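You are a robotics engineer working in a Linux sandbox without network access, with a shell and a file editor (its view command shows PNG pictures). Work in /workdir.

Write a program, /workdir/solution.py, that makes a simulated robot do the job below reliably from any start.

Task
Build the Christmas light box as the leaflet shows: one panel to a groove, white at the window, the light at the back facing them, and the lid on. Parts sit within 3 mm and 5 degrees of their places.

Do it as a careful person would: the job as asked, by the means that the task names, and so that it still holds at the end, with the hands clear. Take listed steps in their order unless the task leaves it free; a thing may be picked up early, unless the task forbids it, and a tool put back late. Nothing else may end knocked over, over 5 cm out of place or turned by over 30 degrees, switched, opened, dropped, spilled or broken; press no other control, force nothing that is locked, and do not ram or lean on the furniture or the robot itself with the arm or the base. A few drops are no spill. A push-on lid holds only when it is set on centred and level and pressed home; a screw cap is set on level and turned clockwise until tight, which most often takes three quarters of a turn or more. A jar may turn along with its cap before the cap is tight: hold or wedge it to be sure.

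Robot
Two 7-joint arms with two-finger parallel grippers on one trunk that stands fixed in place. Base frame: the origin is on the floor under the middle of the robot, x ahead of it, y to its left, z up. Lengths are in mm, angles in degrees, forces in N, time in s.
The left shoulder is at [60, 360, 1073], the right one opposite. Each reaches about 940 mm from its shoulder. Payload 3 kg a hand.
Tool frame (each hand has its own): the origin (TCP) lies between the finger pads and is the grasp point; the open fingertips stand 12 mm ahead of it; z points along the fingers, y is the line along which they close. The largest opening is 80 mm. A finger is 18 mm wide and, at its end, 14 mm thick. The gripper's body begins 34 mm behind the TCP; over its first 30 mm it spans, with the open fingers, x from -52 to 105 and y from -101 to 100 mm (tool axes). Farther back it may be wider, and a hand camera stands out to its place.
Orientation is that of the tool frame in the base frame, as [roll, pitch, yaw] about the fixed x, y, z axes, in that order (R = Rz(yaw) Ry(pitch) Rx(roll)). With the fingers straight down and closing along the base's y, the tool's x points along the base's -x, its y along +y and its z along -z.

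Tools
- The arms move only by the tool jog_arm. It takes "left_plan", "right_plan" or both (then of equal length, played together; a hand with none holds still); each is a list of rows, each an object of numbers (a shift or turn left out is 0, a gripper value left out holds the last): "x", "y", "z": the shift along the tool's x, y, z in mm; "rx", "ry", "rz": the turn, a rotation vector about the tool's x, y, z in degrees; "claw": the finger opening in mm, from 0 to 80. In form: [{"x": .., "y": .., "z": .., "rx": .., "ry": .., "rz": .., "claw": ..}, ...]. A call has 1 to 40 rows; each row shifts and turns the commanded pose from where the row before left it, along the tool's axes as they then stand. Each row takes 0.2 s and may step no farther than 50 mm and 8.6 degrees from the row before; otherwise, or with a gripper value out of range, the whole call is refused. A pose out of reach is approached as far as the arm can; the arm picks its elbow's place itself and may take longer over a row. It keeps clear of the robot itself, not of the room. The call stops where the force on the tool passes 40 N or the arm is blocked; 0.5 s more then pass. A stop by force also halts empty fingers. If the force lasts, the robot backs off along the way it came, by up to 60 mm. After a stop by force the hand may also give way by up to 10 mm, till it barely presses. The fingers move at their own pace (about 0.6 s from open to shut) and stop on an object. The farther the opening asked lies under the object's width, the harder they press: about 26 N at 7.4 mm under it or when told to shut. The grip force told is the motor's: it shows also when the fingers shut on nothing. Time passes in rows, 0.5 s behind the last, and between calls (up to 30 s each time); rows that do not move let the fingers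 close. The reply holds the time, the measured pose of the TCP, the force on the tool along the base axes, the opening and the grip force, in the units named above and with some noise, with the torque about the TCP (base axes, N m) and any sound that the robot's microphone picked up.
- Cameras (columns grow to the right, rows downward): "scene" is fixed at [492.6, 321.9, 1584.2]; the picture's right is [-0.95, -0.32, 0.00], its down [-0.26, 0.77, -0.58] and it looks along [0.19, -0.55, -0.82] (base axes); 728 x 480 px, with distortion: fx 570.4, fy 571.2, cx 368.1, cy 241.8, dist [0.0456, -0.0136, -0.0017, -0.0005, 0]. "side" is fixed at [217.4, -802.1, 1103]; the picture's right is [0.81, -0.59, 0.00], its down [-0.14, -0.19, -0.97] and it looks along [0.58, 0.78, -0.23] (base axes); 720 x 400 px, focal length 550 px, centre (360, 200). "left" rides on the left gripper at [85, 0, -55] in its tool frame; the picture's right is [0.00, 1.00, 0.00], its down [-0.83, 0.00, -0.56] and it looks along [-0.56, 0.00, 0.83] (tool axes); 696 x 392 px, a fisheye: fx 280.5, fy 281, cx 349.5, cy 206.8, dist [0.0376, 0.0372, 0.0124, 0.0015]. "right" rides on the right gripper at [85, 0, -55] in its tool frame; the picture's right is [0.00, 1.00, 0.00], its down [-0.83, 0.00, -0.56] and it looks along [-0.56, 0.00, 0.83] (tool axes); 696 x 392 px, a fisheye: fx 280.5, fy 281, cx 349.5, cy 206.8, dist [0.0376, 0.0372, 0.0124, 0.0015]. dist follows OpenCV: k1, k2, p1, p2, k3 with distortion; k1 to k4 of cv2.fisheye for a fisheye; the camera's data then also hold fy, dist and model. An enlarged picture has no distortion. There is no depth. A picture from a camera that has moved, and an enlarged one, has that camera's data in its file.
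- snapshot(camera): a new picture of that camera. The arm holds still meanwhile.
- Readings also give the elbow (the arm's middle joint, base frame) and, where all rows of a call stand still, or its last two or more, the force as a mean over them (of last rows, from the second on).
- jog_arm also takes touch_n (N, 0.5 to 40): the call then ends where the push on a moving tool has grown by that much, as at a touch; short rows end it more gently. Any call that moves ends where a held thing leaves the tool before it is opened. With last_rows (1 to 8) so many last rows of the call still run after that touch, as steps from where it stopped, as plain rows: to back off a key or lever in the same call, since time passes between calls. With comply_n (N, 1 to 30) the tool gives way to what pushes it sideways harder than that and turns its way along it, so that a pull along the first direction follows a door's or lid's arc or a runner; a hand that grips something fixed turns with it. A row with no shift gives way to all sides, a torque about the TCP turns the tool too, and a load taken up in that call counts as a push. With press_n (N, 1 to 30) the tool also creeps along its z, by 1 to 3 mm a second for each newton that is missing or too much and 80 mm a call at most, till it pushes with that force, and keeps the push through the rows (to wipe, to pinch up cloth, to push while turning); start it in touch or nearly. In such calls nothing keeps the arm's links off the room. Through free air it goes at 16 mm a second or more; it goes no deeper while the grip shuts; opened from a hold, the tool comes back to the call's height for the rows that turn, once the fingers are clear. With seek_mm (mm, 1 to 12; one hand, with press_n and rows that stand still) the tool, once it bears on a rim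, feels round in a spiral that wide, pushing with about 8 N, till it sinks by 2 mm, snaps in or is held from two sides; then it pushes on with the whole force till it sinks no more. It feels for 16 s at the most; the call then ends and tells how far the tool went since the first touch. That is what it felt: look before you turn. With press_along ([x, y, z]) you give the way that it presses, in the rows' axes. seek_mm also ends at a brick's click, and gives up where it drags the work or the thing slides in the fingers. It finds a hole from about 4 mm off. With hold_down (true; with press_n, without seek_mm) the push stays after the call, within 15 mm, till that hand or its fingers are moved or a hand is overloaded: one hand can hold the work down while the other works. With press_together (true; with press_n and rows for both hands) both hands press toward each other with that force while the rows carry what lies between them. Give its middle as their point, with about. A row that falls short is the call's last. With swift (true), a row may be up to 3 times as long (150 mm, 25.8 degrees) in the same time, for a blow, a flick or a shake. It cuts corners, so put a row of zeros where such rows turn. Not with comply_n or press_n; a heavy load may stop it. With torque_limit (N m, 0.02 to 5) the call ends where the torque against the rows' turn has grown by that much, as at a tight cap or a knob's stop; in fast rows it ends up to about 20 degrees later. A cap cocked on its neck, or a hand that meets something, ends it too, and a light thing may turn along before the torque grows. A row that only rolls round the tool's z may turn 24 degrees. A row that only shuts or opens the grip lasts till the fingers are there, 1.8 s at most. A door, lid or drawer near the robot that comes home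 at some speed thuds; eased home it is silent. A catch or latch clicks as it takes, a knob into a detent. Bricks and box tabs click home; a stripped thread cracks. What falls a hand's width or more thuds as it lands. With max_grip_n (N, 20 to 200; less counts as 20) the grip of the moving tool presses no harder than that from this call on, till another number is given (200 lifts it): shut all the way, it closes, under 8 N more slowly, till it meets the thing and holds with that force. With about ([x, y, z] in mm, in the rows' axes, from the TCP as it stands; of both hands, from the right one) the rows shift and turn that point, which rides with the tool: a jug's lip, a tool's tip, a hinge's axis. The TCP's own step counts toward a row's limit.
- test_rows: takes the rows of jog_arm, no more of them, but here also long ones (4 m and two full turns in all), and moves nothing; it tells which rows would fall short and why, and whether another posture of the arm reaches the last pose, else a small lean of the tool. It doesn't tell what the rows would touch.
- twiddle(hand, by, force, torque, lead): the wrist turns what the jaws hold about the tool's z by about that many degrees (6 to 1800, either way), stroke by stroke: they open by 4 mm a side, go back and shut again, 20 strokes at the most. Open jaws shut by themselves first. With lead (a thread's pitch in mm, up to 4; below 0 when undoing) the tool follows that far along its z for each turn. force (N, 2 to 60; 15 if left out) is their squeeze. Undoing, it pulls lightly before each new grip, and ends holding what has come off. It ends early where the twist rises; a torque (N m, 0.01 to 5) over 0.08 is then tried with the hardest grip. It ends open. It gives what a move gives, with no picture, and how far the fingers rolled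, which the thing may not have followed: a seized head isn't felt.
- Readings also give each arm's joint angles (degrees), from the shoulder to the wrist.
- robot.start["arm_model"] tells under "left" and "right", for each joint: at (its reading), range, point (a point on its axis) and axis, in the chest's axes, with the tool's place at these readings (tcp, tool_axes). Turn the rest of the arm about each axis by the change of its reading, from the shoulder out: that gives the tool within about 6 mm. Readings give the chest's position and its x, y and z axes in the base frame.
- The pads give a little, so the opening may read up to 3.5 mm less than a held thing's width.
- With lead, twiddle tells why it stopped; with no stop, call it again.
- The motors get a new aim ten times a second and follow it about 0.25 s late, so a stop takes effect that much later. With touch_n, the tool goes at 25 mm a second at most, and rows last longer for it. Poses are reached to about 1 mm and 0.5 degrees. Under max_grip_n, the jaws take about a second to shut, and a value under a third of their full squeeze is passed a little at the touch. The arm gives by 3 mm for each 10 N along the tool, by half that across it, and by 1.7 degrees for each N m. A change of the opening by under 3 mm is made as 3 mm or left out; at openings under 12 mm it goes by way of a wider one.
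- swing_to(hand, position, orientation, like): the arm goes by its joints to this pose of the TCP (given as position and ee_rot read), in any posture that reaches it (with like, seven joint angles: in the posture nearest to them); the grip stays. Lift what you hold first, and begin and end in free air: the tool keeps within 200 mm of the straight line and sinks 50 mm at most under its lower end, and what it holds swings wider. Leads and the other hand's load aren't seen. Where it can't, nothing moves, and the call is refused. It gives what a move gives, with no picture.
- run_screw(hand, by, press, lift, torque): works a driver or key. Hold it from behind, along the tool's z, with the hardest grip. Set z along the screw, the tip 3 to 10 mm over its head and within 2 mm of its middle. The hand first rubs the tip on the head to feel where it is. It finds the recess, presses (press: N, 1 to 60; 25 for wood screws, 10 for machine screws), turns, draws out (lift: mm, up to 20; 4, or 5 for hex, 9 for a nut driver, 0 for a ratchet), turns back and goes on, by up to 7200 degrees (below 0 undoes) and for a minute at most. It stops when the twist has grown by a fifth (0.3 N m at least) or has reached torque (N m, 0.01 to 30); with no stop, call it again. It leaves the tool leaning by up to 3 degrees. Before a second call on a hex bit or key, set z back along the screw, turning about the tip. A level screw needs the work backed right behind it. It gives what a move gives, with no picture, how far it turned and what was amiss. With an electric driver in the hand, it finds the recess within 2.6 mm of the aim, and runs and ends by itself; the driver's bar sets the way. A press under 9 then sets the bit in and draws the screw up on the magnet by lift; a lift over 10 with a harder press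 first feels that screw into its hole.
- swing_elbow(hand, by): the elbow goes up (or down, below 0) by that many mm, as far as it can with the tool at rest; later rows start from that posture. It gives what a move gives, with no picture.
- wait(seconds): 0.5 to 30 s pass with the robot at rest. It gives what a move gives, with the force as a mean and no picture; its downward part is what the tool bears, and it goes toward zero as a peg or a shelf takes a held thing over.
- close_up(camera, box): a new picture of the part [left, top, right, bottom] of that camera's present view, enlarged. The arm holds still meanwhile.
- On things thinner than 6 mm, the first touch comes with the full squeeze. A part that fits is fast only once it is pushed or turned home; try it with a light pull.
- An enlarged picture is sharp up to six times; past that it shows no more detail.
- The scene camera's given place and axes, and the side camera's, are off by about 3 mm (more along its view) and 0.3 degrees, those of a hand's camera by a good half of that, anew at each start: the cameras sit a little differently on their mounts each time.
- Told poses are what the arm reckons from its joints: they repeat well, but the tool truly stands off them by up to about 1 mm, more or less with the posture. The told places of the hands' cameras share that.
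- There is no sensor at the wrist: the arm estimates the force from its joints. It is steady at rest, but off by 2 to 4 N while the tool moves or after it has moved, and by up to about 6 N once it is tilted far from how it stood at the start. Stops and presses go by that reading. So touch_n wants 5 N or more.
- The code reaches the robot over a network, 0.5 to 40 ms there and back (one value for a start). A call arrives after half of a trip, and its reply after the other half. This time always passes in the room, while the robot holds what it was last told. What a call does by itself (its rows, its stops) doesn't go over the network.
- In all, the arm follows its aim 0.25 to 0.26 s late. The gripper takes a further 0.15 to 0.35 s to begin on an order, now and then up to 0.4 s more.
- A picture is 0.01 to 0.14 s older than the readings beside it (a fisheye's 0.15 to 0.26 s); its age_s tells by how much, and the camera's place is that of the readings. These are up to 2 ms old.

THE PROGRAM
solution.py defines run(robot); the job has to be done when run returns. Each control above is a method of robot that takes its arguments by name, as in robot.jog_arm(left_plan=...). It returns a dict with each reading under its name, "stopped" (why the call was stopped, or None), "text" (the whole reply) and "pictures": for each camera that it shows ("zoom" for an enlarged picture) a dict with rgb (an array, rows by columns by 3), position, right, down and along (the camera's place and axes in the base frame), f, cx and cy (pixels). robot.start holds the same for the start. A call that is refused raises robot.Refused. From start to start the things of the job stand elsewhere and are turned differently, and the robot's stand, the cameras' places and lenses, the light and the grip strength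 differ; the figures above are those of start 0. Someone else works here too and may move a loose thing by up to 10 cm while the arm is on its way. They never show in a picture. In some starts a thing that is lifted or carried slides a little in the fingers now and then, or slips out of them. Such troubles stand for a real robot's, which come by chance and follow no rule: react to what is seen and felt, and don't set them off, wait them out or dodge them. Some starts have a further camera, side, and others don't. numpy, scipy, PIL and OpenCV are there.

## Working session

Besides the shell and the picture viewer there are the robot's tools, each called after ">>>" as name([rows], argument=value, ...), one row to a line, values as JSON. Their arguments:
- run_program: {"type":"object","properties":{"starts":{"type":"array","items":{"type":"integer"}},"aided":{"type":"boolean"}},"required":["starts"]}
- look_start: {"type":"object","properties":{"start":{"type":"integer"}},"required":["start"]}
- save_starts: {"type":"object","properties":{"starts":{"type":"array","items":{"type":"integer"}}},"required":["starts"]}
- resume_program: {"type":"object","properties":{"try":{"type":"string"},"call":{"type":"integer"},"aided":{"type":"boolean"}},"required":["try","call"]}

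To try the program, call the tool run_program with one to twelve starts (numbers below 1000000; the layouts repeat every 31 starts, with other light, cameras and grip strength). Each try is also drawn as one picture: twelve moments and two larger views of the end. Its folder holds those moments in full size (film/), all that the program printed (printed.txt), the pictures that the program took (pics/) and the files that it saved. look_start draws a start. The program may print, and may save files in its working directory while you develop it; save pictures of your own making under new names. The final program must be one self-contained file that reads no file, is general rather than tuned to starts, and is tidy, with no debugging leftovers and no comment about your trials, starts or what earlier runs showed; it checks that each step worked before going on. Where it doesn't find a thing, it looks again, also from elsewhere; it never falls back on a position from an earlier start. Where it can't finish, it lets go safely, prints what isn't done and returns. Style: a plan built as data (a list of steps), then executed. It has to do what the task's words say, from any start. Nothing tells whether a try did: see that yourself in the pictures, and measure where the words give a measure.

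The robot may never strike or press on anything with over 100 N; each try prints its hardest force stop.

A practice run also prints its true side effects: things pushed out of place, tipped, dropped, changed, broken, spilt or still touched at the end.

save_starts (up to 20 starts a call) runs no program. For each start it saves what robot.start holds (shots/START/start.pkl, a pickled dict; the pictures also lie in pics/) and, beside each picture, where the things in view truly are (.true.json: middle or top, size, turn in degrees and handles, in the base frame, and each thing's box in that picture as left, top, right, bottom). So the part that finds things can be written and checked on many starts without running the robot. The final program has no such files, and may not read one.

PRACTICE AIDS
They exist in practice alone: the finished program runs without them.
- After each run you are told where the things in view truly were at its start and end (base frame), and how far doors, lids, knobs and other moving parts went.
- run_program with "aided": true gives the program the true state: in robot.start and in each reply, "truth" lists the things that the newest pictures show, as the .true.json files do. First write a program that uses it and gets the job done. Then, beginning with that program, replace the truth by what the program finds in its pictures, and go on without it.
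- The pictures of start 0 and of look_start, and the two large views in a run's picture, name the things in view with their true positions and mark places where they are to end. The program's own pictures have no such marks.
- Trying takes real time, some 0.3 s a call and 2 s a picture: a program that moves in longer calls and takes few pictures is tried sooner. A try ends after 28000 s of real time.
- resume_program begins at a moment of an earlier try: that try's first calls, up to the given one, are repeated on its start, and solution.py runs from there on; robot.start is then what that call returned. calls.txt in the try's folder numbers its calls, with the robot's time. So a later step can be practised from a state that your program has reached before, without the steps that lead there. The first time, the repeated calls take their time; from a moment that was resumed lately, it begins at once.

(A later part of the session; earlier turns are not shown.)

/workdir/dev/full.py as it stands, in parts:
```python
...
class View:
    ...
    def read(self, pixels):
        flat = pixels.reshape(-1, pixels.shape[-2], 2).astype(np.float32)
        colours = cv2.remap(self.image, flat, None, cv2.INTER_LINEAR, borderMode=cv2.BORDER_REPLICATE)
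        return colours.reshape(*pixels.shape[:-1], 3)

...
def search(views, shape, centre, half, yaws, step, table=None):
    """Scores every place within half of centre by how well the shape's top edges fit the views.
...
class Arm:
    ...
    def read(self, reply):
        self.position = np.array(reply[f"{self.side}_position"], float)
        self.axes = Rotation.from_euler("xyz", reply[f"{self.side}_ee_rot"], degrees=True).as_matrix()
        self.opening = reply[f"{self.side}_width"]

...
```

>>> run_program(starts=[165,167,186,187,189,190,191,193,194,195,197,203], aided=true)

```text
start 165: the program ran to its end; ended at 530 s after 403 calls; force stops 0; side effects: none; picture: runs/024_start165/film.png
truly, at the start (base frame, mm): light box case middle [795.0, -157.0, 789.0], turned -84.0 degrees; white snowman panel middle [581.0, 23.0, 793.0], turned -90.0 degrees; green fir panel middle [709.0, -371.0, 793.0], turned -94.0 degrees; red cottage panel middle [577.0, -360.0, 793.0], turned -94.0 degrees; gold deer panel middle [713.0, 23.0, 793.0], turned -90.0 degrees; teal forest panel middle [647.0, 23.0, 793.0], turned -90.0 degrees; purple mountain panel middle [643.0, -365.0, 793.0], turned -94.0 degrees; blue sky panel middle [779.0, 24.0, 793.0], turned -90.0 degrees; light panel middle [777.0, -376.0, 793.0], turned -94.0 degrees; red light box lid middle [638.0, -179.0, 757.0], turned -97.0 degrees; slotted stand middle [679.0, -368.0, 750.0], turned -94.0 degrees; slotted stand middle [683.0, 23.0, 750.0], turned -90.0 degrees; tiny present middle [610.0, 230.0, 754.0], turned -90.0 degrees; model lamp post middle [675.0, 230.0, 775.0], turned -90.0 degrees; gold tree middle [745.0, 230.0, 777.0], turned -90.0 degrees; battery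 tea light middle [610.0, 300.0, 760.0], turned -90.0 degrees
truly, at the end (base frame, mm): light box case middle [786.0, -154.0, 789.0], turned -88.0 degrees; white snowman panel middle [741.0, -155.0, 791.0], turned -88.0 degrees; green fir panel middle [753.0, -155.0, 791.0], turned -88.0 degrees; red cottage panel middle [765.0, -155.0, 791.0], turned -88.0 degrees; gold deer panel middle [777.0, -154.0, 791.0], turned -88.0 degrees; teal forest panel middle [789.0, -154.0, 791.0], turned -88.0 degrees; purple mountain panel middle [801.0, -153.0, 791.0], turned -88.0 degrees; blue sky panel middle [812.0, -153.0, 791.0], turned -88.0 degrees; light panel middle [776.0, -367.0, 765.0], turned -117.0 degrees; red light box lid middle [638.0, -179.0, 757.0], turned -97.0 degrees; slotted stand middle [679.0, -367.0, 750.0], turned -95.0 degrees; low wall middle [707.0, 675.0, 774.0], turned -90.0 degrees
Setback while trying to put the purple mountain panel in: stopped in row 4 (right hand): the held thing left the tool; the commanded pose is now the measured one.
Setback while trying to put the light panel in: stopped in row 6 (right hand): the held thing left the tool; the commanded pose is now the measured one.
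Setback while trying to put the light panel in: stopped in row 5 (right hand): the held thing left the tool; the commanded pose is now the measured one.
Setback while trying to put the light panel in: stopped in row 6 (right hand): the held thing left the tool; the commanded pose is now the measured one.
Setback while trying to put the light panel in: the fingers closed to 0.0 mm, not on the 10.0 mm expected.
Setback while trying to put the light panel in: the fingers closed to 0.0 mm, not on the 10.0 mm expected.
Setback while trying to put the light panel in: the fingers closed to 0.0 mm, not on the 10.0 mm expected.
Not done: put the light panel in; put the lid on.

start 167: the program ran to its end; ended at 272 s after 247 calls; force stops 0; side effects: none; picture: runs/024_start167/film.png
truly, at the start (base frame, mm): light box case middle [799.0, -182.0, 789.0], turned -115.0 degrees; white snowman panel middle [606.0, 12.0, 793.0], turned -89.0 degrees; green fir panel middle [784.0, -358.0, 793.0], turned -91.0 degrees; red cottage panel middle [652.0, -355.0, 793.0], turned -91.0 degrees; gold deer panel middle [738.0, 16.0, 793.0], turned -89.0 degrees; teal forest panel middle [672.0, 14.0, 793.0], turned -89.0 degrees; purple mountain panel middle [718.0, -357.0, 793.0], turned -91.0 degrees; blue sky panel middle [804.0, 17.0, 793.0], turned -89.0 degrees; light panel middle [852.0, -360.0, 793.0], turned -91.0 degrees; red light box lid middle [617.0, -183.0, 757.0], turned 11.0 degrees; model lamp post middle [675.0, 230.0, 775.0], turned -90.0 degrees; tiny present middle [610.0, 230.0, 754.0], turned -90.0 degrees; gold tree middle [745.0, 230.0, 777.0], turned -90.0 degrees; slotted stand middle [708.0, 15.0, 750.0], turned -89.0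 degrees; snowman figure middle [680.0, 305.0, 770.0], turned -90.0 degrees; battery tea light middle [610.0, 300.0, 760.0], turned -90.0 degrees
truly, at the end (base frame, mm): light box case middle [796.0, -184.0, 789.0], turned -115.0 degrees; white snowman panel middle [755.0, -164.0, 791.0], turned -115.0 degrees; green fir panel middle [766.0, -169.0, 791.0], turned -115.0 degrees; red cottage panel middle [777.0, -174.0, 791.0], turned -115.0 degrees; gold deer panel middle [788.0, -180.0, 791.0], turned -115.0 degrees; teal forest panel middle [798.0, -185.0, 791.0], turned -115.0 degrees; purple mountain panel middle [809.0, -190.0, 791.0], turned -115.0 degrees; blue sky panel middle [821.0, -195.0, 791.0], turned -115.0 degrees; light panel middle [835.0, -202.0, 791.0], turned -115.0 degrees; red light box lid middle [796.0, -184.0, 844.0], turned 65.0 degrees; slotted stand middle [753.0, -357.0, 750.0], turned -91.0 degrees; low wall middle [707.0, 675.0, 774.0], turned -90.0 degrees
The light box is built.

start 186: the program ran to its end; ended at 274 s after 249 calls; force stops 0; side effects: none; picture: runs/024_start186/film.png
truly, at the start (base frame, mm): light box case middle [819.0, -153.0, 789.0], turned -130.0 degrees; white snowman panel middle [617.0, 60.0, 793.0], turned -100.0 degrees; green fir panel middle [713.0, -338.0, 793.0], turned -86.0 degrees; red cottage panel middle [582.0, -347.0, 793.0], turned -86.0 degrees; gold deer panel middle [747.0, 38.0, 793.0], turned -100.0 degrees; teal forest panel middle [682.0, 49.0, 793.0], turned -100.0 degrees; purple mountain panel middle [648.0, -342.0, 793.0], turned -86.0 degrees; blue sky panel middle [812.0, 26.0, 793.0], turned -100.0 degrees; light panel middle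 [782.0, -333.0, 793.0], turned -86.0 degrees; red light box lid middle [631.0, -170.0, 757.0], turned -85.0 degrees; slotted stand middle [683.0, -340.0, 750.0], turned -86.0 degrees; low wall middle [707.0, 675.0, 774.0], turned -90.0 degrees
truly, at the end (base frame, mm): light box case middle [818.0, -156.0, 789.0], turned -130.0 degrees; white snowman panel middle [783.0, -127.0, 791.0], turned -130.0 degrees; green fir panel middle [792.0, -134.0, 791.0], turned -130.0 degrees; red cottage panel middle [802.0, -142.0, 791.0], turned -130.0 degrees; gold deer panel middle [811.0, -150.0, 791.0], turned -130.0 degrees; teal forest panel middle [820.0, -157.0, 791.0], turned -130.0 degrees; purple mountain panel middle [829.0, -165.0, 791.0], turned -130.0 degrees; blue sky panel middle [839.0, -173.0, 791.0], turned -130.0 degrees; light panel middle [851.0, -183.0, 791.0], turned -130.0 degrees; red light box lid middle [817.0, -156.0, 844.0], turned -130.0 degrees; slotted stand middle [683.0, -340.0, 750.0], turned -86.0 degrees; low wall middle [707.0, 675.0, 774.0], turned -90.0 degrees
The light box is built.

start 187: the program ran to its end; ended at 268 s after 247 calls; force stops 0; side effects: none; picture: runs/024_start187/film.png
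truly, at the start (base frame, mm): light box case middle [783.0, -155.0, 789.0], turned -92.0 degrees; white snowman panel middle [626.0, 4.0, 793.0], turned -90.0 degrees; green fir panel middle [763.0, -362.0, 793.0], turned -100.0 degrees; red cottage panel middle [633.0, -340.0, 793.0], turned -100.0 degrees; gold deer panel middle [758.0, 4.0, 793.0], turned -90.0 degrees; teal forest panel middle [692.0, 4.0, 793.0], turned -90.0 degrees; purple mountain panel middle [698.0, -351.0, 793.0], turned -100.0 degrees; blue sky panel middle [823.0, 4.0, 793.0], turned -90.0 degrees; light panel middle [831.0, -373.0, 793.0], turned -100.0 degrees; red light box lid middle [635.0, -173.0, 757.0], turned -93.0 degrees; slotted stand middle [727.0, 4.0, 750.0], turned -90.0 degrees; tiny present middle [610.0, 230.0, 754.0], turned -90.0 degrees; model lamp post middle [675.0, 230.0, 775.0], turned -90.0 degrees; slotted stand middle [733.0, -357.0, 750.0], turned -100.0 degrees
truly, at the end (base frame, mm): light box case middle [781.0, -158.0, 789.0], turned -92.0 degrees; white snowman panel middle [736.0, -156.0, 791.0], turned -92.0 degrees; green fir panel middle [748.0, -157.0, 791.0], turned -92.0 degrees; red cottage panel middle [760.0, -157.0, 791.0], turned -92.0 degrees; gold deer panel middle [772.0, -157.0, 791.0], turned -92.0 degrees; teal forest panel middle [784.0, -158.0, 791.0], turned -92.0 degrees; purple mountain panel middle [796.0, -158.0, 791.0], turned -92.0 degrees; blue sky panel middle [808.0, -158.0, 791.0], turned -92.0 degrees; light panel middle [825.0, -159.0, 791.0], turned -92.0 degrees; red light box lid middle [781.0, -158.0, 844.0], turned -92.0 degrees; slotted stand middle [733.0, -357.0, 750.0], turned -100.0 degrees; low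 wall middle [707.0, 675.0, 774.0], turned -90.0 degrees
The light box is built.

start 189: the program ran to its end; ended at 249 s after 231 calls; force stops 0; side effects: none; picture: runs/024_start189/film.png
truly, at the start (base frame, mm): light box case middle [800.0, -165.0, 789.0], turned -90.0 degrees; white snowman panel middle [589.0, 16.0, 793.0], turned -96.0 degrees; green fir panel middle [753.0, -368.0, 793.0], turned -93.0 degrees; red cottage panel middle [621.0, -361.0, 793.0], turned -93.0 degrees; gold deer panel middle [720.0, 2.0, 793.0], turned -96.0 degrees; teal forest panel middle [654.0, 9.0, 793.0], turned -96.0 degrees; purple mountain panel middle [687.0, -365.0, 793.0], turned -93.0 degrees; blue sky panel middle [785.0, -5.0, 793.0], turned -96.0 degrees; light panel middle [822.0, -372.0, 793.0], turned -93.0 degrees; red light box lid middle [640.0, -177.0, 757.0], turned 18.0 degrees; slotted stand middle [690.0, 5.0, 750.0], turned -96.0 degrees; model lamp post middle [675.0, 230.0, 775.0], turned -90.0 degrees; gold tree middle [745.0, 230.0, 777.0], turned -90.0 degrees; tiny present middle [610.0, 230.0, 754.0], turned -90.0 degrees; red roof middle [840.0, 215.0, 774.0], turned -90.0 degrees; snowman figure middle [680.0, 305.0, 770.0], turned -90.0 degrees
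truly, at the end (base frame, mm): light box case middle [797.0, -166.0, 789.0], turned -90.0 degrees; white snowman panel middle [752.0, -166.0, 791.0], turned -90.0 degrees; green fir panel middle [764.0, -165.0, 791.0], turned -90.0 degrees; red cottage panel middle [776.0, -166.0, 791.0], turned -90.0 degrees; gold deer panel middle [788.0, -165.0, 791.0], turned -89.0 degrees; teal forest panel middle [800.0, -165.0, 791.0], turned -90.0 degrees; purple mountain panel middle [812.0, -165.0, 791.0], turned -90.0 degrees; blue sky panel middle [824.0, -166.0, 791.0], turned -90.0 degrees; light panel middle [841.0, -165.0, 791.0], turned -90.0 degrees; red light box lid middle [797.0, -165.0, 844.0], turned 91.0 degrees; slotted stand middle [722.0, -367.0, 750.0], turned -93.0 degrees; low wall middle [707.0, 675.0, 774.0], turned -90.0 degrees
The light box is built.

start 190: the program ran to its end; ended at 543 s after 415 calls; force stops 0; side effects: none; picture: runs/024_start190/film.png
truly, at the start (base frame, mm): light box case middle [796.0, -161.0, 789.0], turned -94.0 degrees; white snowman panel middle [626.0, 2.0, 793.0], turned -71.0 degrees; green fir panel middle [802.0, -328.0, 793.0], turned -92.0 degrees; red cottage panel middle [670.0, -323.0, 793.0], turned -92.0 degrees; gold deer panel middle [750.0, 46.0, 793.0], turned -71.0 degrees; teal forest panel middle [688.0, 24.0, 793.0], turned -71.0 degrees; purple mountain panel middle [736.0, -325.0, 793.0], turned -92.0 degrees; blue sky panel middle [812.0, 67.0, 793.0], turned -71.0 degrees; light panel middle [870.0, -330.0, 793.0], turned -92.0 degrees; red light box lid middle [640.0, -165.0, 757.0], turned -90.0 degrees; low wall middle [707.0, 675.0, 774.0], turned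 -90.0 degrees
truly, at the end (base frame, mm): light box case middle [792.0, -162.0, 789.0], turned -94.0 degrees; white snowman panel middle [747.0, -159.0, 791.0], turned -94.0 degrees; green fir panel middle [760.0, -159.0, 791.0], turned -95.0 degrees; red cottage panel middle [772.0, -160.0, 791.0], turned -94.0 degrees; gold deer panel middle [784.0, -161.0, 791.0], turned -94.0 degrees; teal forest panel middle [795.0, -162.0, 791.0], turned -94.0 degrees; purple mountain panel middle [807.0, -163.0, 791.0], turned -95.0 degrees; blue sky panel middle [819.0, -164.0, 791.0], turned -94.0 degrees; light panel middle [835.0, -165.0, 791.0], turned -94.0 degrees; red light box lid middle [792.0, -163.0, 844.0], turned -94.0 degrees; slotted stand middle [753.0, -326.0, 750.0], turned -92.0 degrees; low wall middle [707.0, 675.0, 774.0], turned -90.0 degrees
Setback while trying to put the gold deer panel in: stopped in row 4 (right hand): the held thing left the tool; the commanded pose is now the measured one.
Setback while trying to put the blue sky panel in: stopped in row 4 (right hand): the held thing left the tool; the commanded pose is now the measured one.
Setback while trying to put the blue sky panel in: stopped in row 5 (right hand): the held thing left the tool; the commanded pose is now the measured one.
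Setback while trying to put the blue sky panel in: stopped in row 4 (right hand): the held thing left the tool; the commanded pose is now the measured one.
Setback while trying to put the blue sky panel in: stopped in row 5 (right hand): the held thing left the tool; the commanded pose is now the measured one.
The light box is built.

start 191: the program ran to its end; ended at 336 s after 256 calls; force stops 0; side effects: none; picture: runs/024_start191/film.png
truly, at the start (base frame, mm): light box case middle [799.0, -140.0, 789.0], turned 85.0 degrees; white snowman panel middle [648.0, 50.0, 793.0], turned -87.0 degrees; green fir panel middle [711.0, -305.0, 793.0], turned -86.0 degrees; red cottage panel middle [579.0, -314.0, 793.0], turned -86.0 degrees; gold deer panel middle [780.0, 56.0, 793.0], turned -87.0 degrees; teal forest panel middle [714.0, 53.0, 793.0], turned -87.0 degrees; purple mountain panel middle [645.0, -310.0, 793.0], turned -86.0 degrees; blue sky panel middle [846.0, 60.0, 793.0], turned -87.0 degrees; light panel middle [779.0, -301.0, 793.0], turned -86.0 degrees; red light box lid middle [633.0, -123.0, 757.0], turned -90.0 degrees; tiny present middle [610.0, 280.0, 754.0], turned -90.0 degrees; model lamp post middle [675.0, 280.0, 775.0], turned -90.0 degrees; slotted stand middle [750.0, 55.0, 750.0], turned -87.0 degrees; battery tea light middle [610.0, 350.0, 760.0], turned -90.0 degrees; gold tree middle [745.0, 280.0, 777.0], turned -90.0 degrees; snowman figure middle [680.0, 355.0, 770.0], turned -90.0 degrees
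truly, at the end (base frame, mm): light box case middle [766.0, -146.0, 789.0], turned 101.0 degrees; white snowman panel middle [810.0, -138.0, 791.0], turned 101.0 degrees; green fir panel middle [798.0, -140.0, 791.0], turned 100.0 degrees; red cottage panel middle [786.0, -143.0, 791.0], turned 100.0 degrees; gold deer panel middle [774.0, -145.0, 791.0], turned 101.0 degrees; teal forest panel middle [763.0, -147.0, 791.0], turned 101.0 degrees; purple mountain panel middle [751.0, -149.0, 791.0], turned 101.0 degrees; blue sky panel middle [739.0, -151.0, 791.0], turned 101.0 degrees; light panel middle [723.0, -154.0, 791.0], turned 101.0 degrees; red light box lid middle [766.0, -147.0, 844.0], turned -79.0 degrees; slotted stand middle [681.0, -308.0, 750.0], turned -86.0 degrees; battery tea light middle [610.0, 350.0, 760.0], turned -90.0 degrees
The light box is built.

start 193: the program ran to its end; ended at 285 s after 247 calls; force stops 0; side effects: none; picture: runs/024_start193/film.png
truly, at the start (base frame, mm): light box case middle [783.0, -196.0, 789.0], turned -90.0 degrees; white snowman panel middle [668.0, 68.0, 793.0], turned -105.0 degrees; green fir panel middle [735.0, -376.0, 793.0], turned -97.0 degrees; red cottage panel middle [604.0, -359.0, 793.0], turned -97.0 degrees; gold deer panel middle [795.0, 34.0, 793.0], turned -105.0 degrees; teal forest panel middle [731.0, 51.0, 793.0], turned -105.0 degrees; purple mountain panel middle [670.0, -368.0, 793.0], turned -97.0 degrees; blue sky panel middle [859.0, 17.0, 793.0], turned -105.0 degrees; light panel middle [803.0, -385.0, 793.0], turned -97.0 degrees; red light box lid middle [628.0, -182.0, 757.0], turned -174.0 degrees; tiny present middle [610.0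, 230.0, 754.0], turned -90.0 degrees; model lamp post middle [675.0, 230.0, 775.0], turned -90.0 degrees; gold tree middle [745.0, 230.0, 777.0], turned -90.0 degrees; battery tea light middle [610.0, 300.0, 760.0], turned -90.0 degrees; slotted stand middle [766.0, 42.0, 750.0], turned -105.0 degrees; snowman figure middle [680.0, 305.0, 770.0], turned -90.0 degrees
truly, at the end (base frame, mm): light box case middle [782.0, -201.0, 789.0], turned -87.0 degrees; white snowman panel middle [738.0, -204.0, 791.0], turned -87.0 degrees; green fir panel middle [750.0, -203.0, 791.0], turned -87.0 degrees; red cottage panel middle [762.0, -202.0, 791.0], turned -87.0 degrees; gold deer panel middle [774.0, -202.0, 791.0], turned -87.0 degrees; teal forest panel middle [786.0, -201.0, 791.0], turned -87.0 degrees; purple mountain panel middle [798.0, -200.0, 791.0], turned -87.0 degrees; blue sky panel middle [810.0, -199.0, 791.0], turned -87.0 degrees; light panel middle [826.0, -198.0, 791.0], turned -87.0 degrees; red light box lid middle [782.0, -201.0, 844.0], turned -87.0 degrees; slotted stand middle [705.0, -372.0, 750.0], turned -97.0 degrees; low wall middle [707.0, 675.0, 774.0], turned -90.0 degrees
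The light box is built.

start 194: the program ran to its end; ended at 293 s after 254 calls; force stops 0; side effects: none; picture: runs/024_start194/film.png
truly, at the start (base frame, mm): light box case middle [812.0, -147.0, 789.0], turned -78.0 degrees; white snowman panel middle [672.0, 48.0, 793.0], turned -86.0 degrees; green fir panel middle [755.0, -332.0, 793.0], turned -97.0 degrees; red cottage panel middle [624.0, -315.0, 793.0], turned -97.0 degrees; gold deer panel middle [804.0, 56.0, 793.0], turned -86.0 degrees; teal forest panel middle [738.0, 52.0, 793.0], turned -86.0 degrees; purple mountain panel middle [690.0, -324.0, 793.0], turned -97.0 degrees; blue sky panel middle [870.0, 60.0, 793.0], turned -86.0 degrees; light panel middle [823.0, -341.0, 793.0], turned -97.0 degrees; red light box lid middle [633.0, -115.0, 757.0], turned 12.0 degrees; low wall middle [707.0, 675.0, 774.0], turned -90.0 degrees; battery tea light middle [610.0, 300.0, 760.0], turned -90.0 degrees; wall stand middle [730.0, 675.0, 749.0], turned -90.0 degrees; low wall middle [753.0, 675.0, 774.0], turned -90.0 degrees; snowy base middle [755.0, 470.0, 749.0], turned -90.0 degrees; snowman figure middle [680.0, 305.0, 770.0], turned -90.0 degrees
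truly, at the end (base frame, mm): light box case middle [789.0, -160.0, 789.0], turned -86.0 degrees; white snowman panel middle [745.0, -163.0, 791.0], turned -87.0 degrees; green fir panel middle [757.0, -162.0, 791.0], turned -87.0 degrees; red cottage panel middle [768.0, -161.0, 791.0], turned -87.0 degrees; gold deer panel middle [781.0, -161.0, 791.0], turned -87.0 degrees; teal forest panel middle [792.0, -160.0, 791.0], turned -86.0 degrees; purple mountain panel middle [804.0, -159.0, 791.0], turned -86.0 degrees; blue sky panel middle [816.0, -158.0, 791.0], turned -86.0 degrees; light panel middle [833.0, -157.0, 791.0], turned -86.0 degrees; red light box lid middle [789.0, -161.0, 844.0], turned 93.0 degrees; low wall middle [707.0, 675.0, 774.0], turned -90.0 degrees; slotted stand middle [725.0, -328.0, 750.0], turned -97.0 degrees; battery tea light middle [610.0, 300.0, 760.0], turned -90.0 degrees; wall stand middle [730.0, 675.0, 749.0], turned -90.0 degrees; low wall middle [753.0, 675.0, 774.0], turned -90.0 degrees; snowy base middle [755.0, 470.0, 749.0], turned -90.0 degrees
The light box is built.

start 195: the program ran to its end; ended at 303 s after 264 calls; force stops 0; side effects: none; picture: runs/024_start195/film.png
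truly, at the start (base frame, mm): light box case middle [795.0, -169.0, 789.0], turned -89.0 degrees; white snowman panel middle [575.0, 3.0, 793.0], turned -93.0 degrees; green fir panel middle [722.0, -371.0, 793.0], turned -103.0 degrees; red cottage panel middle [593.0, -340.0, 793.0], turned -103.0 degrees; gold deer panel middle [707.0, -4.0, 793.0], turned -93.0 degrees; teal forest panel middle [641.0, 0.0, 793.0], turned -93.0 degrees; purple mountain panel middle [658.0, -356.0, 793.0], turned -103.0 degrees; blue sky panel middle [772.0, -7.0, 793.0], turned -93.0 degrees; light panel middle [788.0, -387.0, 793.0], turned -103.0 degrees; red light box lid middle [634.0, -173.0, 757.0], turned -93.0 degrees; model lamp post middle [675.0, 230.0, 775.0], turned -90.0 degrees; gold tree middle [745.0, 230.0, 777.0], turned -90.0 degrees; slotted stand middle [676.0, -2.0, 750.0], turned -93.0 degrees; tiny present middle [610.0, 230.0, 754.0], turned -90.0 degrees; snowman figure middle [680.0, 305.0, 770.0], turned -90.0 degrees; battery tea light middle [610.0, 300.0, 760.0], turned -90.0 degrees
truly, at the end (base frame, mm): light box case middle [793.0, -172.0, 789.0], turned -88.0 degrees; white snowman panel middle [748.0, -174.0, 791.0], turned -88.0 degrees; green fir panel middle [760.0, -173.0, 791.0], turned -88.0 degrees; red cottage panel middle [773.0, -172.0, 791.0], turned -88.0 degrees; gold deer panel middle [784.0, -172.0, 791.0], turned -88.0 degrees; teal forest panel middle [796.0, -171.0, 791.0], turned -88.0 degrees; purple mountain panel middle [808.0, -171.0, 791.0], turned -88.0 degrees; blue sky panel middle [820.0, -171.0, 791.0], turned -88.0 degrees; light panel middle [837.0, -170.0, 791.0], turned -88.0 degrees; red light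 box lid middle [793.0, -172.0, 844.0], turned -88.0 degrees; slotted stand middle [692.0, -364.0, 750.0], turned -104.0 degrees; low wall middle [707.0, 675.0, 774.0], turned -90.0 degrees
Setback while trying to put the light panel in: stopped in row 4 (right hand): the held thing left the tool; the commanded pose is now the measured one.
The light box is built.

start 197: the program ran to its end; ended at 377 s after 284 calls; force stops 0; side effects: none; picture: runs/024_start197/film.png
truly, at the start (base frame, mm): light box case middle [856.0, -229.0, 789.0], turned 91.0 degrees; white snowman panel middle [650.0, 20.0, 793.0], turned -98.0 degrees; green fir panel middle [763.0, -423.0, 793.0], turned -94.0 degrees; red cottage panel middle [632.0, -413.0, 793.0], turned -94.0 degrees; gold deer panel middle [781.0, 1.0, 793.0], turned -98.0 degrees; teal forest panel middle [716.0, 10.0, 793.0], turned -98.0 degrees; purple mountain panel middle [698.0, -418.0, 793.0], turned -94.0 degrees; blue sky panel middle [846.0, -9.0, 793.0], turned -98.0 degrees; light panel middle [832.0, -428.0, 793.0], turned -94.0 degrees; red light box lid middle [682.0, -244.0, 757.0], turned -77.0 degrees; slotted stand middle [751.0, 5.0, 750.0], turned -98.0 degrees; tiny present middle [660.0, 180.0, 754.0], turned -90.0 degrees; model lamp post middle [725.0, 180.0, 775.0], turned -90.0 degrees; battery tea light middle [660.0, 250.0, 760.0], turned -90.0 degrees; gold tree middle [795.0, 180.0, 777.0], turned -90.0 degrees; snowman figure middle [730.0, 255.0, 770.0], turned -90.0 degrees
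truly, at the end (base frame, mm): light box case middle [803.0, -234.0, 789.0], turned 112.0 degrees; white snowman panel middle [845.0, -217.0, 791.0], turned 112.0 degrees; green fir panel middle [834.0, -222.0, 791.0], turned 112.0 degrees; red cottage panel middle [823.0, -227.0, 791.0], turned 112.0 degrees; gold deer panel middle [812.0, -231.0, 791.0], turned 112.0 degrees; teal forest panel middle [801.0, -236.0, 791.0], turned 112.0 degrees; purple mountain panel middle [790.0, -239.0, 791.0], turned 112.0 degrees; blue sky panel middle [778.0, -244.0, 791.0], turned 111.0 degrees; light panel middle [763.0, -250.0, 791.0], turned 111.0 degrees; red light box lid middle [803.0, -234.0, 844.0], turned -68.0 degrees; slotted stand middle [735.0, -421.0, 750.0], turned -94.0 degrees
Setback while trying to bring the case within reach: the lid is not where it was.
The light box is built.

start 203: the program ran to its end; ended at 371 s after 313 calls; force stops 0; side effects: none; picture: runs/024_start203/film.png
truly, at the start (base frame, mm): light box case middle [784.0, -163.0, 789.0], turned -92.0 degrees; white snowman panel middle [618.0, -7.0, 793.0], turned -85.0 degrees; green fir panel middle [756.0, -330.0, 793.0], turned -91.0 degrees; red cottage panel middle [624.0, -327.0, 793.0], turned -91.0 degrees; gold deer panel middle [750.0, 5.0, 793.0], turned -85.0 degrees; teal forest panel middle [684.0, -1.0, 793.0], turned -85.0 degrees; purple mountain panel middle [690.0, -328.0, 793.0], turned -91.0 degrees; blue sky panel middle [815.0, 11.0, 793.0], turned -85.0 degrees; light panel middle [824.0, -331.0, 793.0], turned -91.0 degrees; red light box lid middle [640.0, -165.0, 757.0], turned -90.0 degrees; model lamp post middle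 [675.0, 230.0, 775.0], turned -90.0 degrees; tiny present middle [610.0, 230.0, 754.0], turned -90.0 degrees; gold tree middle [745.0, 230.0, 777.0], turned -90.0 degrees; battery tea light middle [610.0, 300.0, 760.0], turned -90.0 degrees; snowman figure middle [680.0, 305.0, 770.0], turned -90.0 degrees; slotted stand middle [719.0, 2.0, 750.0], turned -85.0 degrees
truly, at the end (base frame, mm): light box case middle [783.0, -168.0, 789.0], turned -92.0 degrees; white snowman panel middle [738.0, -166.0, 791.0], turned -92.0 degrees; green fir panel middle [750.0, -166.0, 791.0], turned -92.0 degrees; red cottage panel middle [762.0, -167.0, 791.0], turned -92.0 degrees; gold deer panel middle [774.0, -167.0, 791.0], turned -92.0 degrees; teal forest panel middle [786.0, -167.0, 791.0], turned -92.0 degrees; purple mountain panel middle [798.0, -168.0, 791.0], turned -91.0 degrees; blue sky panel middle [810.0, -168.0, 791.0], turned -92.0 degrees; light panel middle [826.0, -169.0, 791.0], turned -92.0 degrees; red light box lid middle [782.0, -168.0, 844.0], turned -92.0 degrees; slotted stand middle [726.0, -329.0, 750.0], turned -91.0 degrees; low wall middle [707.0, 675.0, 774.0], turned -90.0 degrees
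Setback while trying to put the blue sky panel in: stopped in row 4 (right hand): the held thing left the tool; the commanded pose is now the measured one.
Setback while trying to put the light panel in: stopped in row 4 (right hand): the held thing left the tool; the commanded pose is now the measured one.
The light box is built.
```

```bash
cd /workdir; python - <<'E'
import glob,re,collections
lifts=collections.Counter();slips=collections.Counter();rows=[];n=0;ns=0
for r in sorted(glob.glob('runs/0[12]*_*')):
    try: N=open(r+'/notes.txt').read().split('\n')
    except: continue
    if any('INJECT' in l for l in N) or int(r[5:8])<12: continue
    n+=1;cur=None;seq=[]
    for l in N:
        m=re.search(r'put the (\w+)',l)
        if m: cur=m.group(1)
        if 'STOP' in l and 'left the tool' in l:
            z=re.findall(r'\[([^\]]*)\]',l)[0].split(',')[2]
            seq.append(f"{cur}@{float(z):.0f}");slips[cur]+=1
    if seq: ns+=1;print(r[5:],*seq, '' if 'built' in open(r+'/printed.txt').read() else 'FAIL')
print(n,ns,slips)
E
grep -n -A40 "put the light" runs/024_start165/notes.txt | cut -c1-250 | head -48
```

```text
012_start1 green@949 FAIL
012_start15 white@950 teal@908 
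012_start31 blue@908 
012_start6 teal@908 
012_start7 white@946 FAIL
012_start8 green@944 red@915 red@903 FAIL
014_start2 white@1054 FAIL
014_start34 purple@916 lid@874 
015_start71 None@901 FAIL
018_start130 gold@950 FAIL
018_start132 green@933 
019_start126 teal@903 
019_start128 light@950 lid@890 
019_start142 gold@950 
020_start157 red@908 light@904 
024_start165 purple@909 light@950 light@879 light@949 FAIL
024_start190 gold@909 blue@902 blue@873 blue@909 blue@927 
024_start195 light@910 
024_start203 blue@909 light@910 
78 19 Counter({'light': 7, 'blue': 6, 'green': 3, 'white': 3, 'teal': 3, 'red': 3, 'gold': 3, 'purple': 2, 'lid': 2, None: 1})
97:235   268 put the light panel in
98-237   270   track right stand [ 678.  -371.   -94.2] moved [-0.  -0.3  0. ] err [-1.  -3.  -0.2] dz -1.3 0.98
99-241   276 STOP stopped in row 6 (right hand): the held thing left the tool; the commanded pose is now the measured one [777.0, -378.8, 950.2] [-1.9, -1.4, 0.2] 0.00
100-241   276 SETBACK stopped in row 6 (right hand): the held thing left the tool; the commanded pose is now the measured one
101-266   311   LOCATE light [ 765.8 -381.2  847.4] [ 7.   8.  -0.5] 0.33 err [ 2.5 -0.1 -1.8] true [771.0, -386.0, 800.0] tilt 10
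102-266   311   retrieval (0, 10, 36.0)
103-270   322 STOP stopped in row 5 (right hand): the held thing left the tool; the commanded pose is now the measured one [767.1, -382.7, 879.4] [0.2, 1.0, -0.9] 0.00
104-270   322 SETBACK stopped in row 5 (right hand): the held thing left the tool; the commanded pose is now the measured one
105-295   357   LOCATE light [ 768.  -380.   842.1] [ 3.5  7.2 -0.2] 0.37 err [0.8 1.  3.5] true [771.0, -385.0, 800.0] tilt 10
106-297   363   track case [ 785.5 -156.9  -88. ] moved [ 2.9 -4.3  0. ] err [-0.5 -2.9 -0. ] dz -1.3 0.93
107-297   363   filling 0.07 true [230.3 -66.5   9. ] tilt 10
108-299   366   track right stand [ 678.7 -369.4  -95.3] moved [ 2.1 -3.7  0. ] err [-0.3 -2.4 -0.3] dz -0.9 0.91
109-303   372 STOP stopped in row 6 (right hand): the held thing left the tool; the commanded pose is now the measured one [777.7, -378.1, 949.4] [-1.7, -0.5, 0.5] 0.00
110-303   372 SETBACK stopped in row 6 (right hand): the held thing left the tool; the commanded pose is now the measured one
111-328   407   LOCATE light [ 814.8 -388.1  765.1] [-86.9   1.3   1.2] 0.65 err [ 0.4 -2.3  1.9] true [776.0, -367.0, 765.0] tilt 90
112-328   407   retrieval None
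113-330   413   track case [ 785.4 -155.9  -88. ] moved [ 2.5 -3.   0.1] err [-0.6 -1.9 -0. ] dz -1.7 0.94
114-330   413   filling 0.07 true [212.5 -60.8 -26. ] tilt 90
115-332   416   track right stand [ 678.5 -369.7  -95.2] moved [ 2.5 -3.9  0.1] err [-0.5 -2.7 -0.2] dz -0.7 0.73
116-335   420 SETBACK the fingers closed to 0.0 mm, not on the 10.0 mm expected
117-360   457   LOCATE light [ 733.8 -345.5  762.7] [90.   0.9 -0.9] 0.66 err [ 0.3  2.3 -1.3] true [776.0, -367.0, 765.0] tilt 90
118-360   457   retrieval None
119-362   463   track case [ 785.7 -156.8  -88. ] moved [ 2.8 -3.9  0.1] err [-0.3 -2.8 -0. ] dz -1.1 0.93
120-362   463   filling 0.06 true [212.5 -60.8 -26. ] tilt 90
121-364   466   track right stand [ 678.7 -369.3  -95.2] moved [ 2.5 -3.4  0.1] err [-0.3 -2.3 -0.2] dz -0.7 0.73
122-367   471 SETBACK the fingers closed to 0.0 mm, not on the 10.0 mm expected
123-392   508   LOCATE light [ 733.4 -345.9  762.9] [90.  -0.6  0.6] 0.65 err [ 0.3  2.1 -1.6] true [776.0, -367.0, 765.0] tilt 90
124-392   508   retrieval None
125-394   514   track case [ 785.8 -156.8  -88. ] moved [ 3.1 -3.8  0.2] err [-0.2 -2.8 -0. ] dz -1.3 0.94
126-394   514   filling 0.06 true [212.5 -60.8 -26. ] tilt 90
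127-396   516   track right stand [ 678.1 -370.   -95.2] moved [ 2.3 -4.3  0.2] err [-0.9 -3.  -0.2] dz -0.9 0.73
128-399   521 SETBACK the fingers closed to 0.0 mm, not on the 10.0 mm expected
129-399   521 let go
130-402   526 push the right stand back
131-402   526 push the left stand back
132-402   526 withdraw the hand
133-403   530 END
```

```bash
cd /workdir; cp dev/full.py solution.py; grep -c "truth\|open(" solution.py
```

```text
0
```

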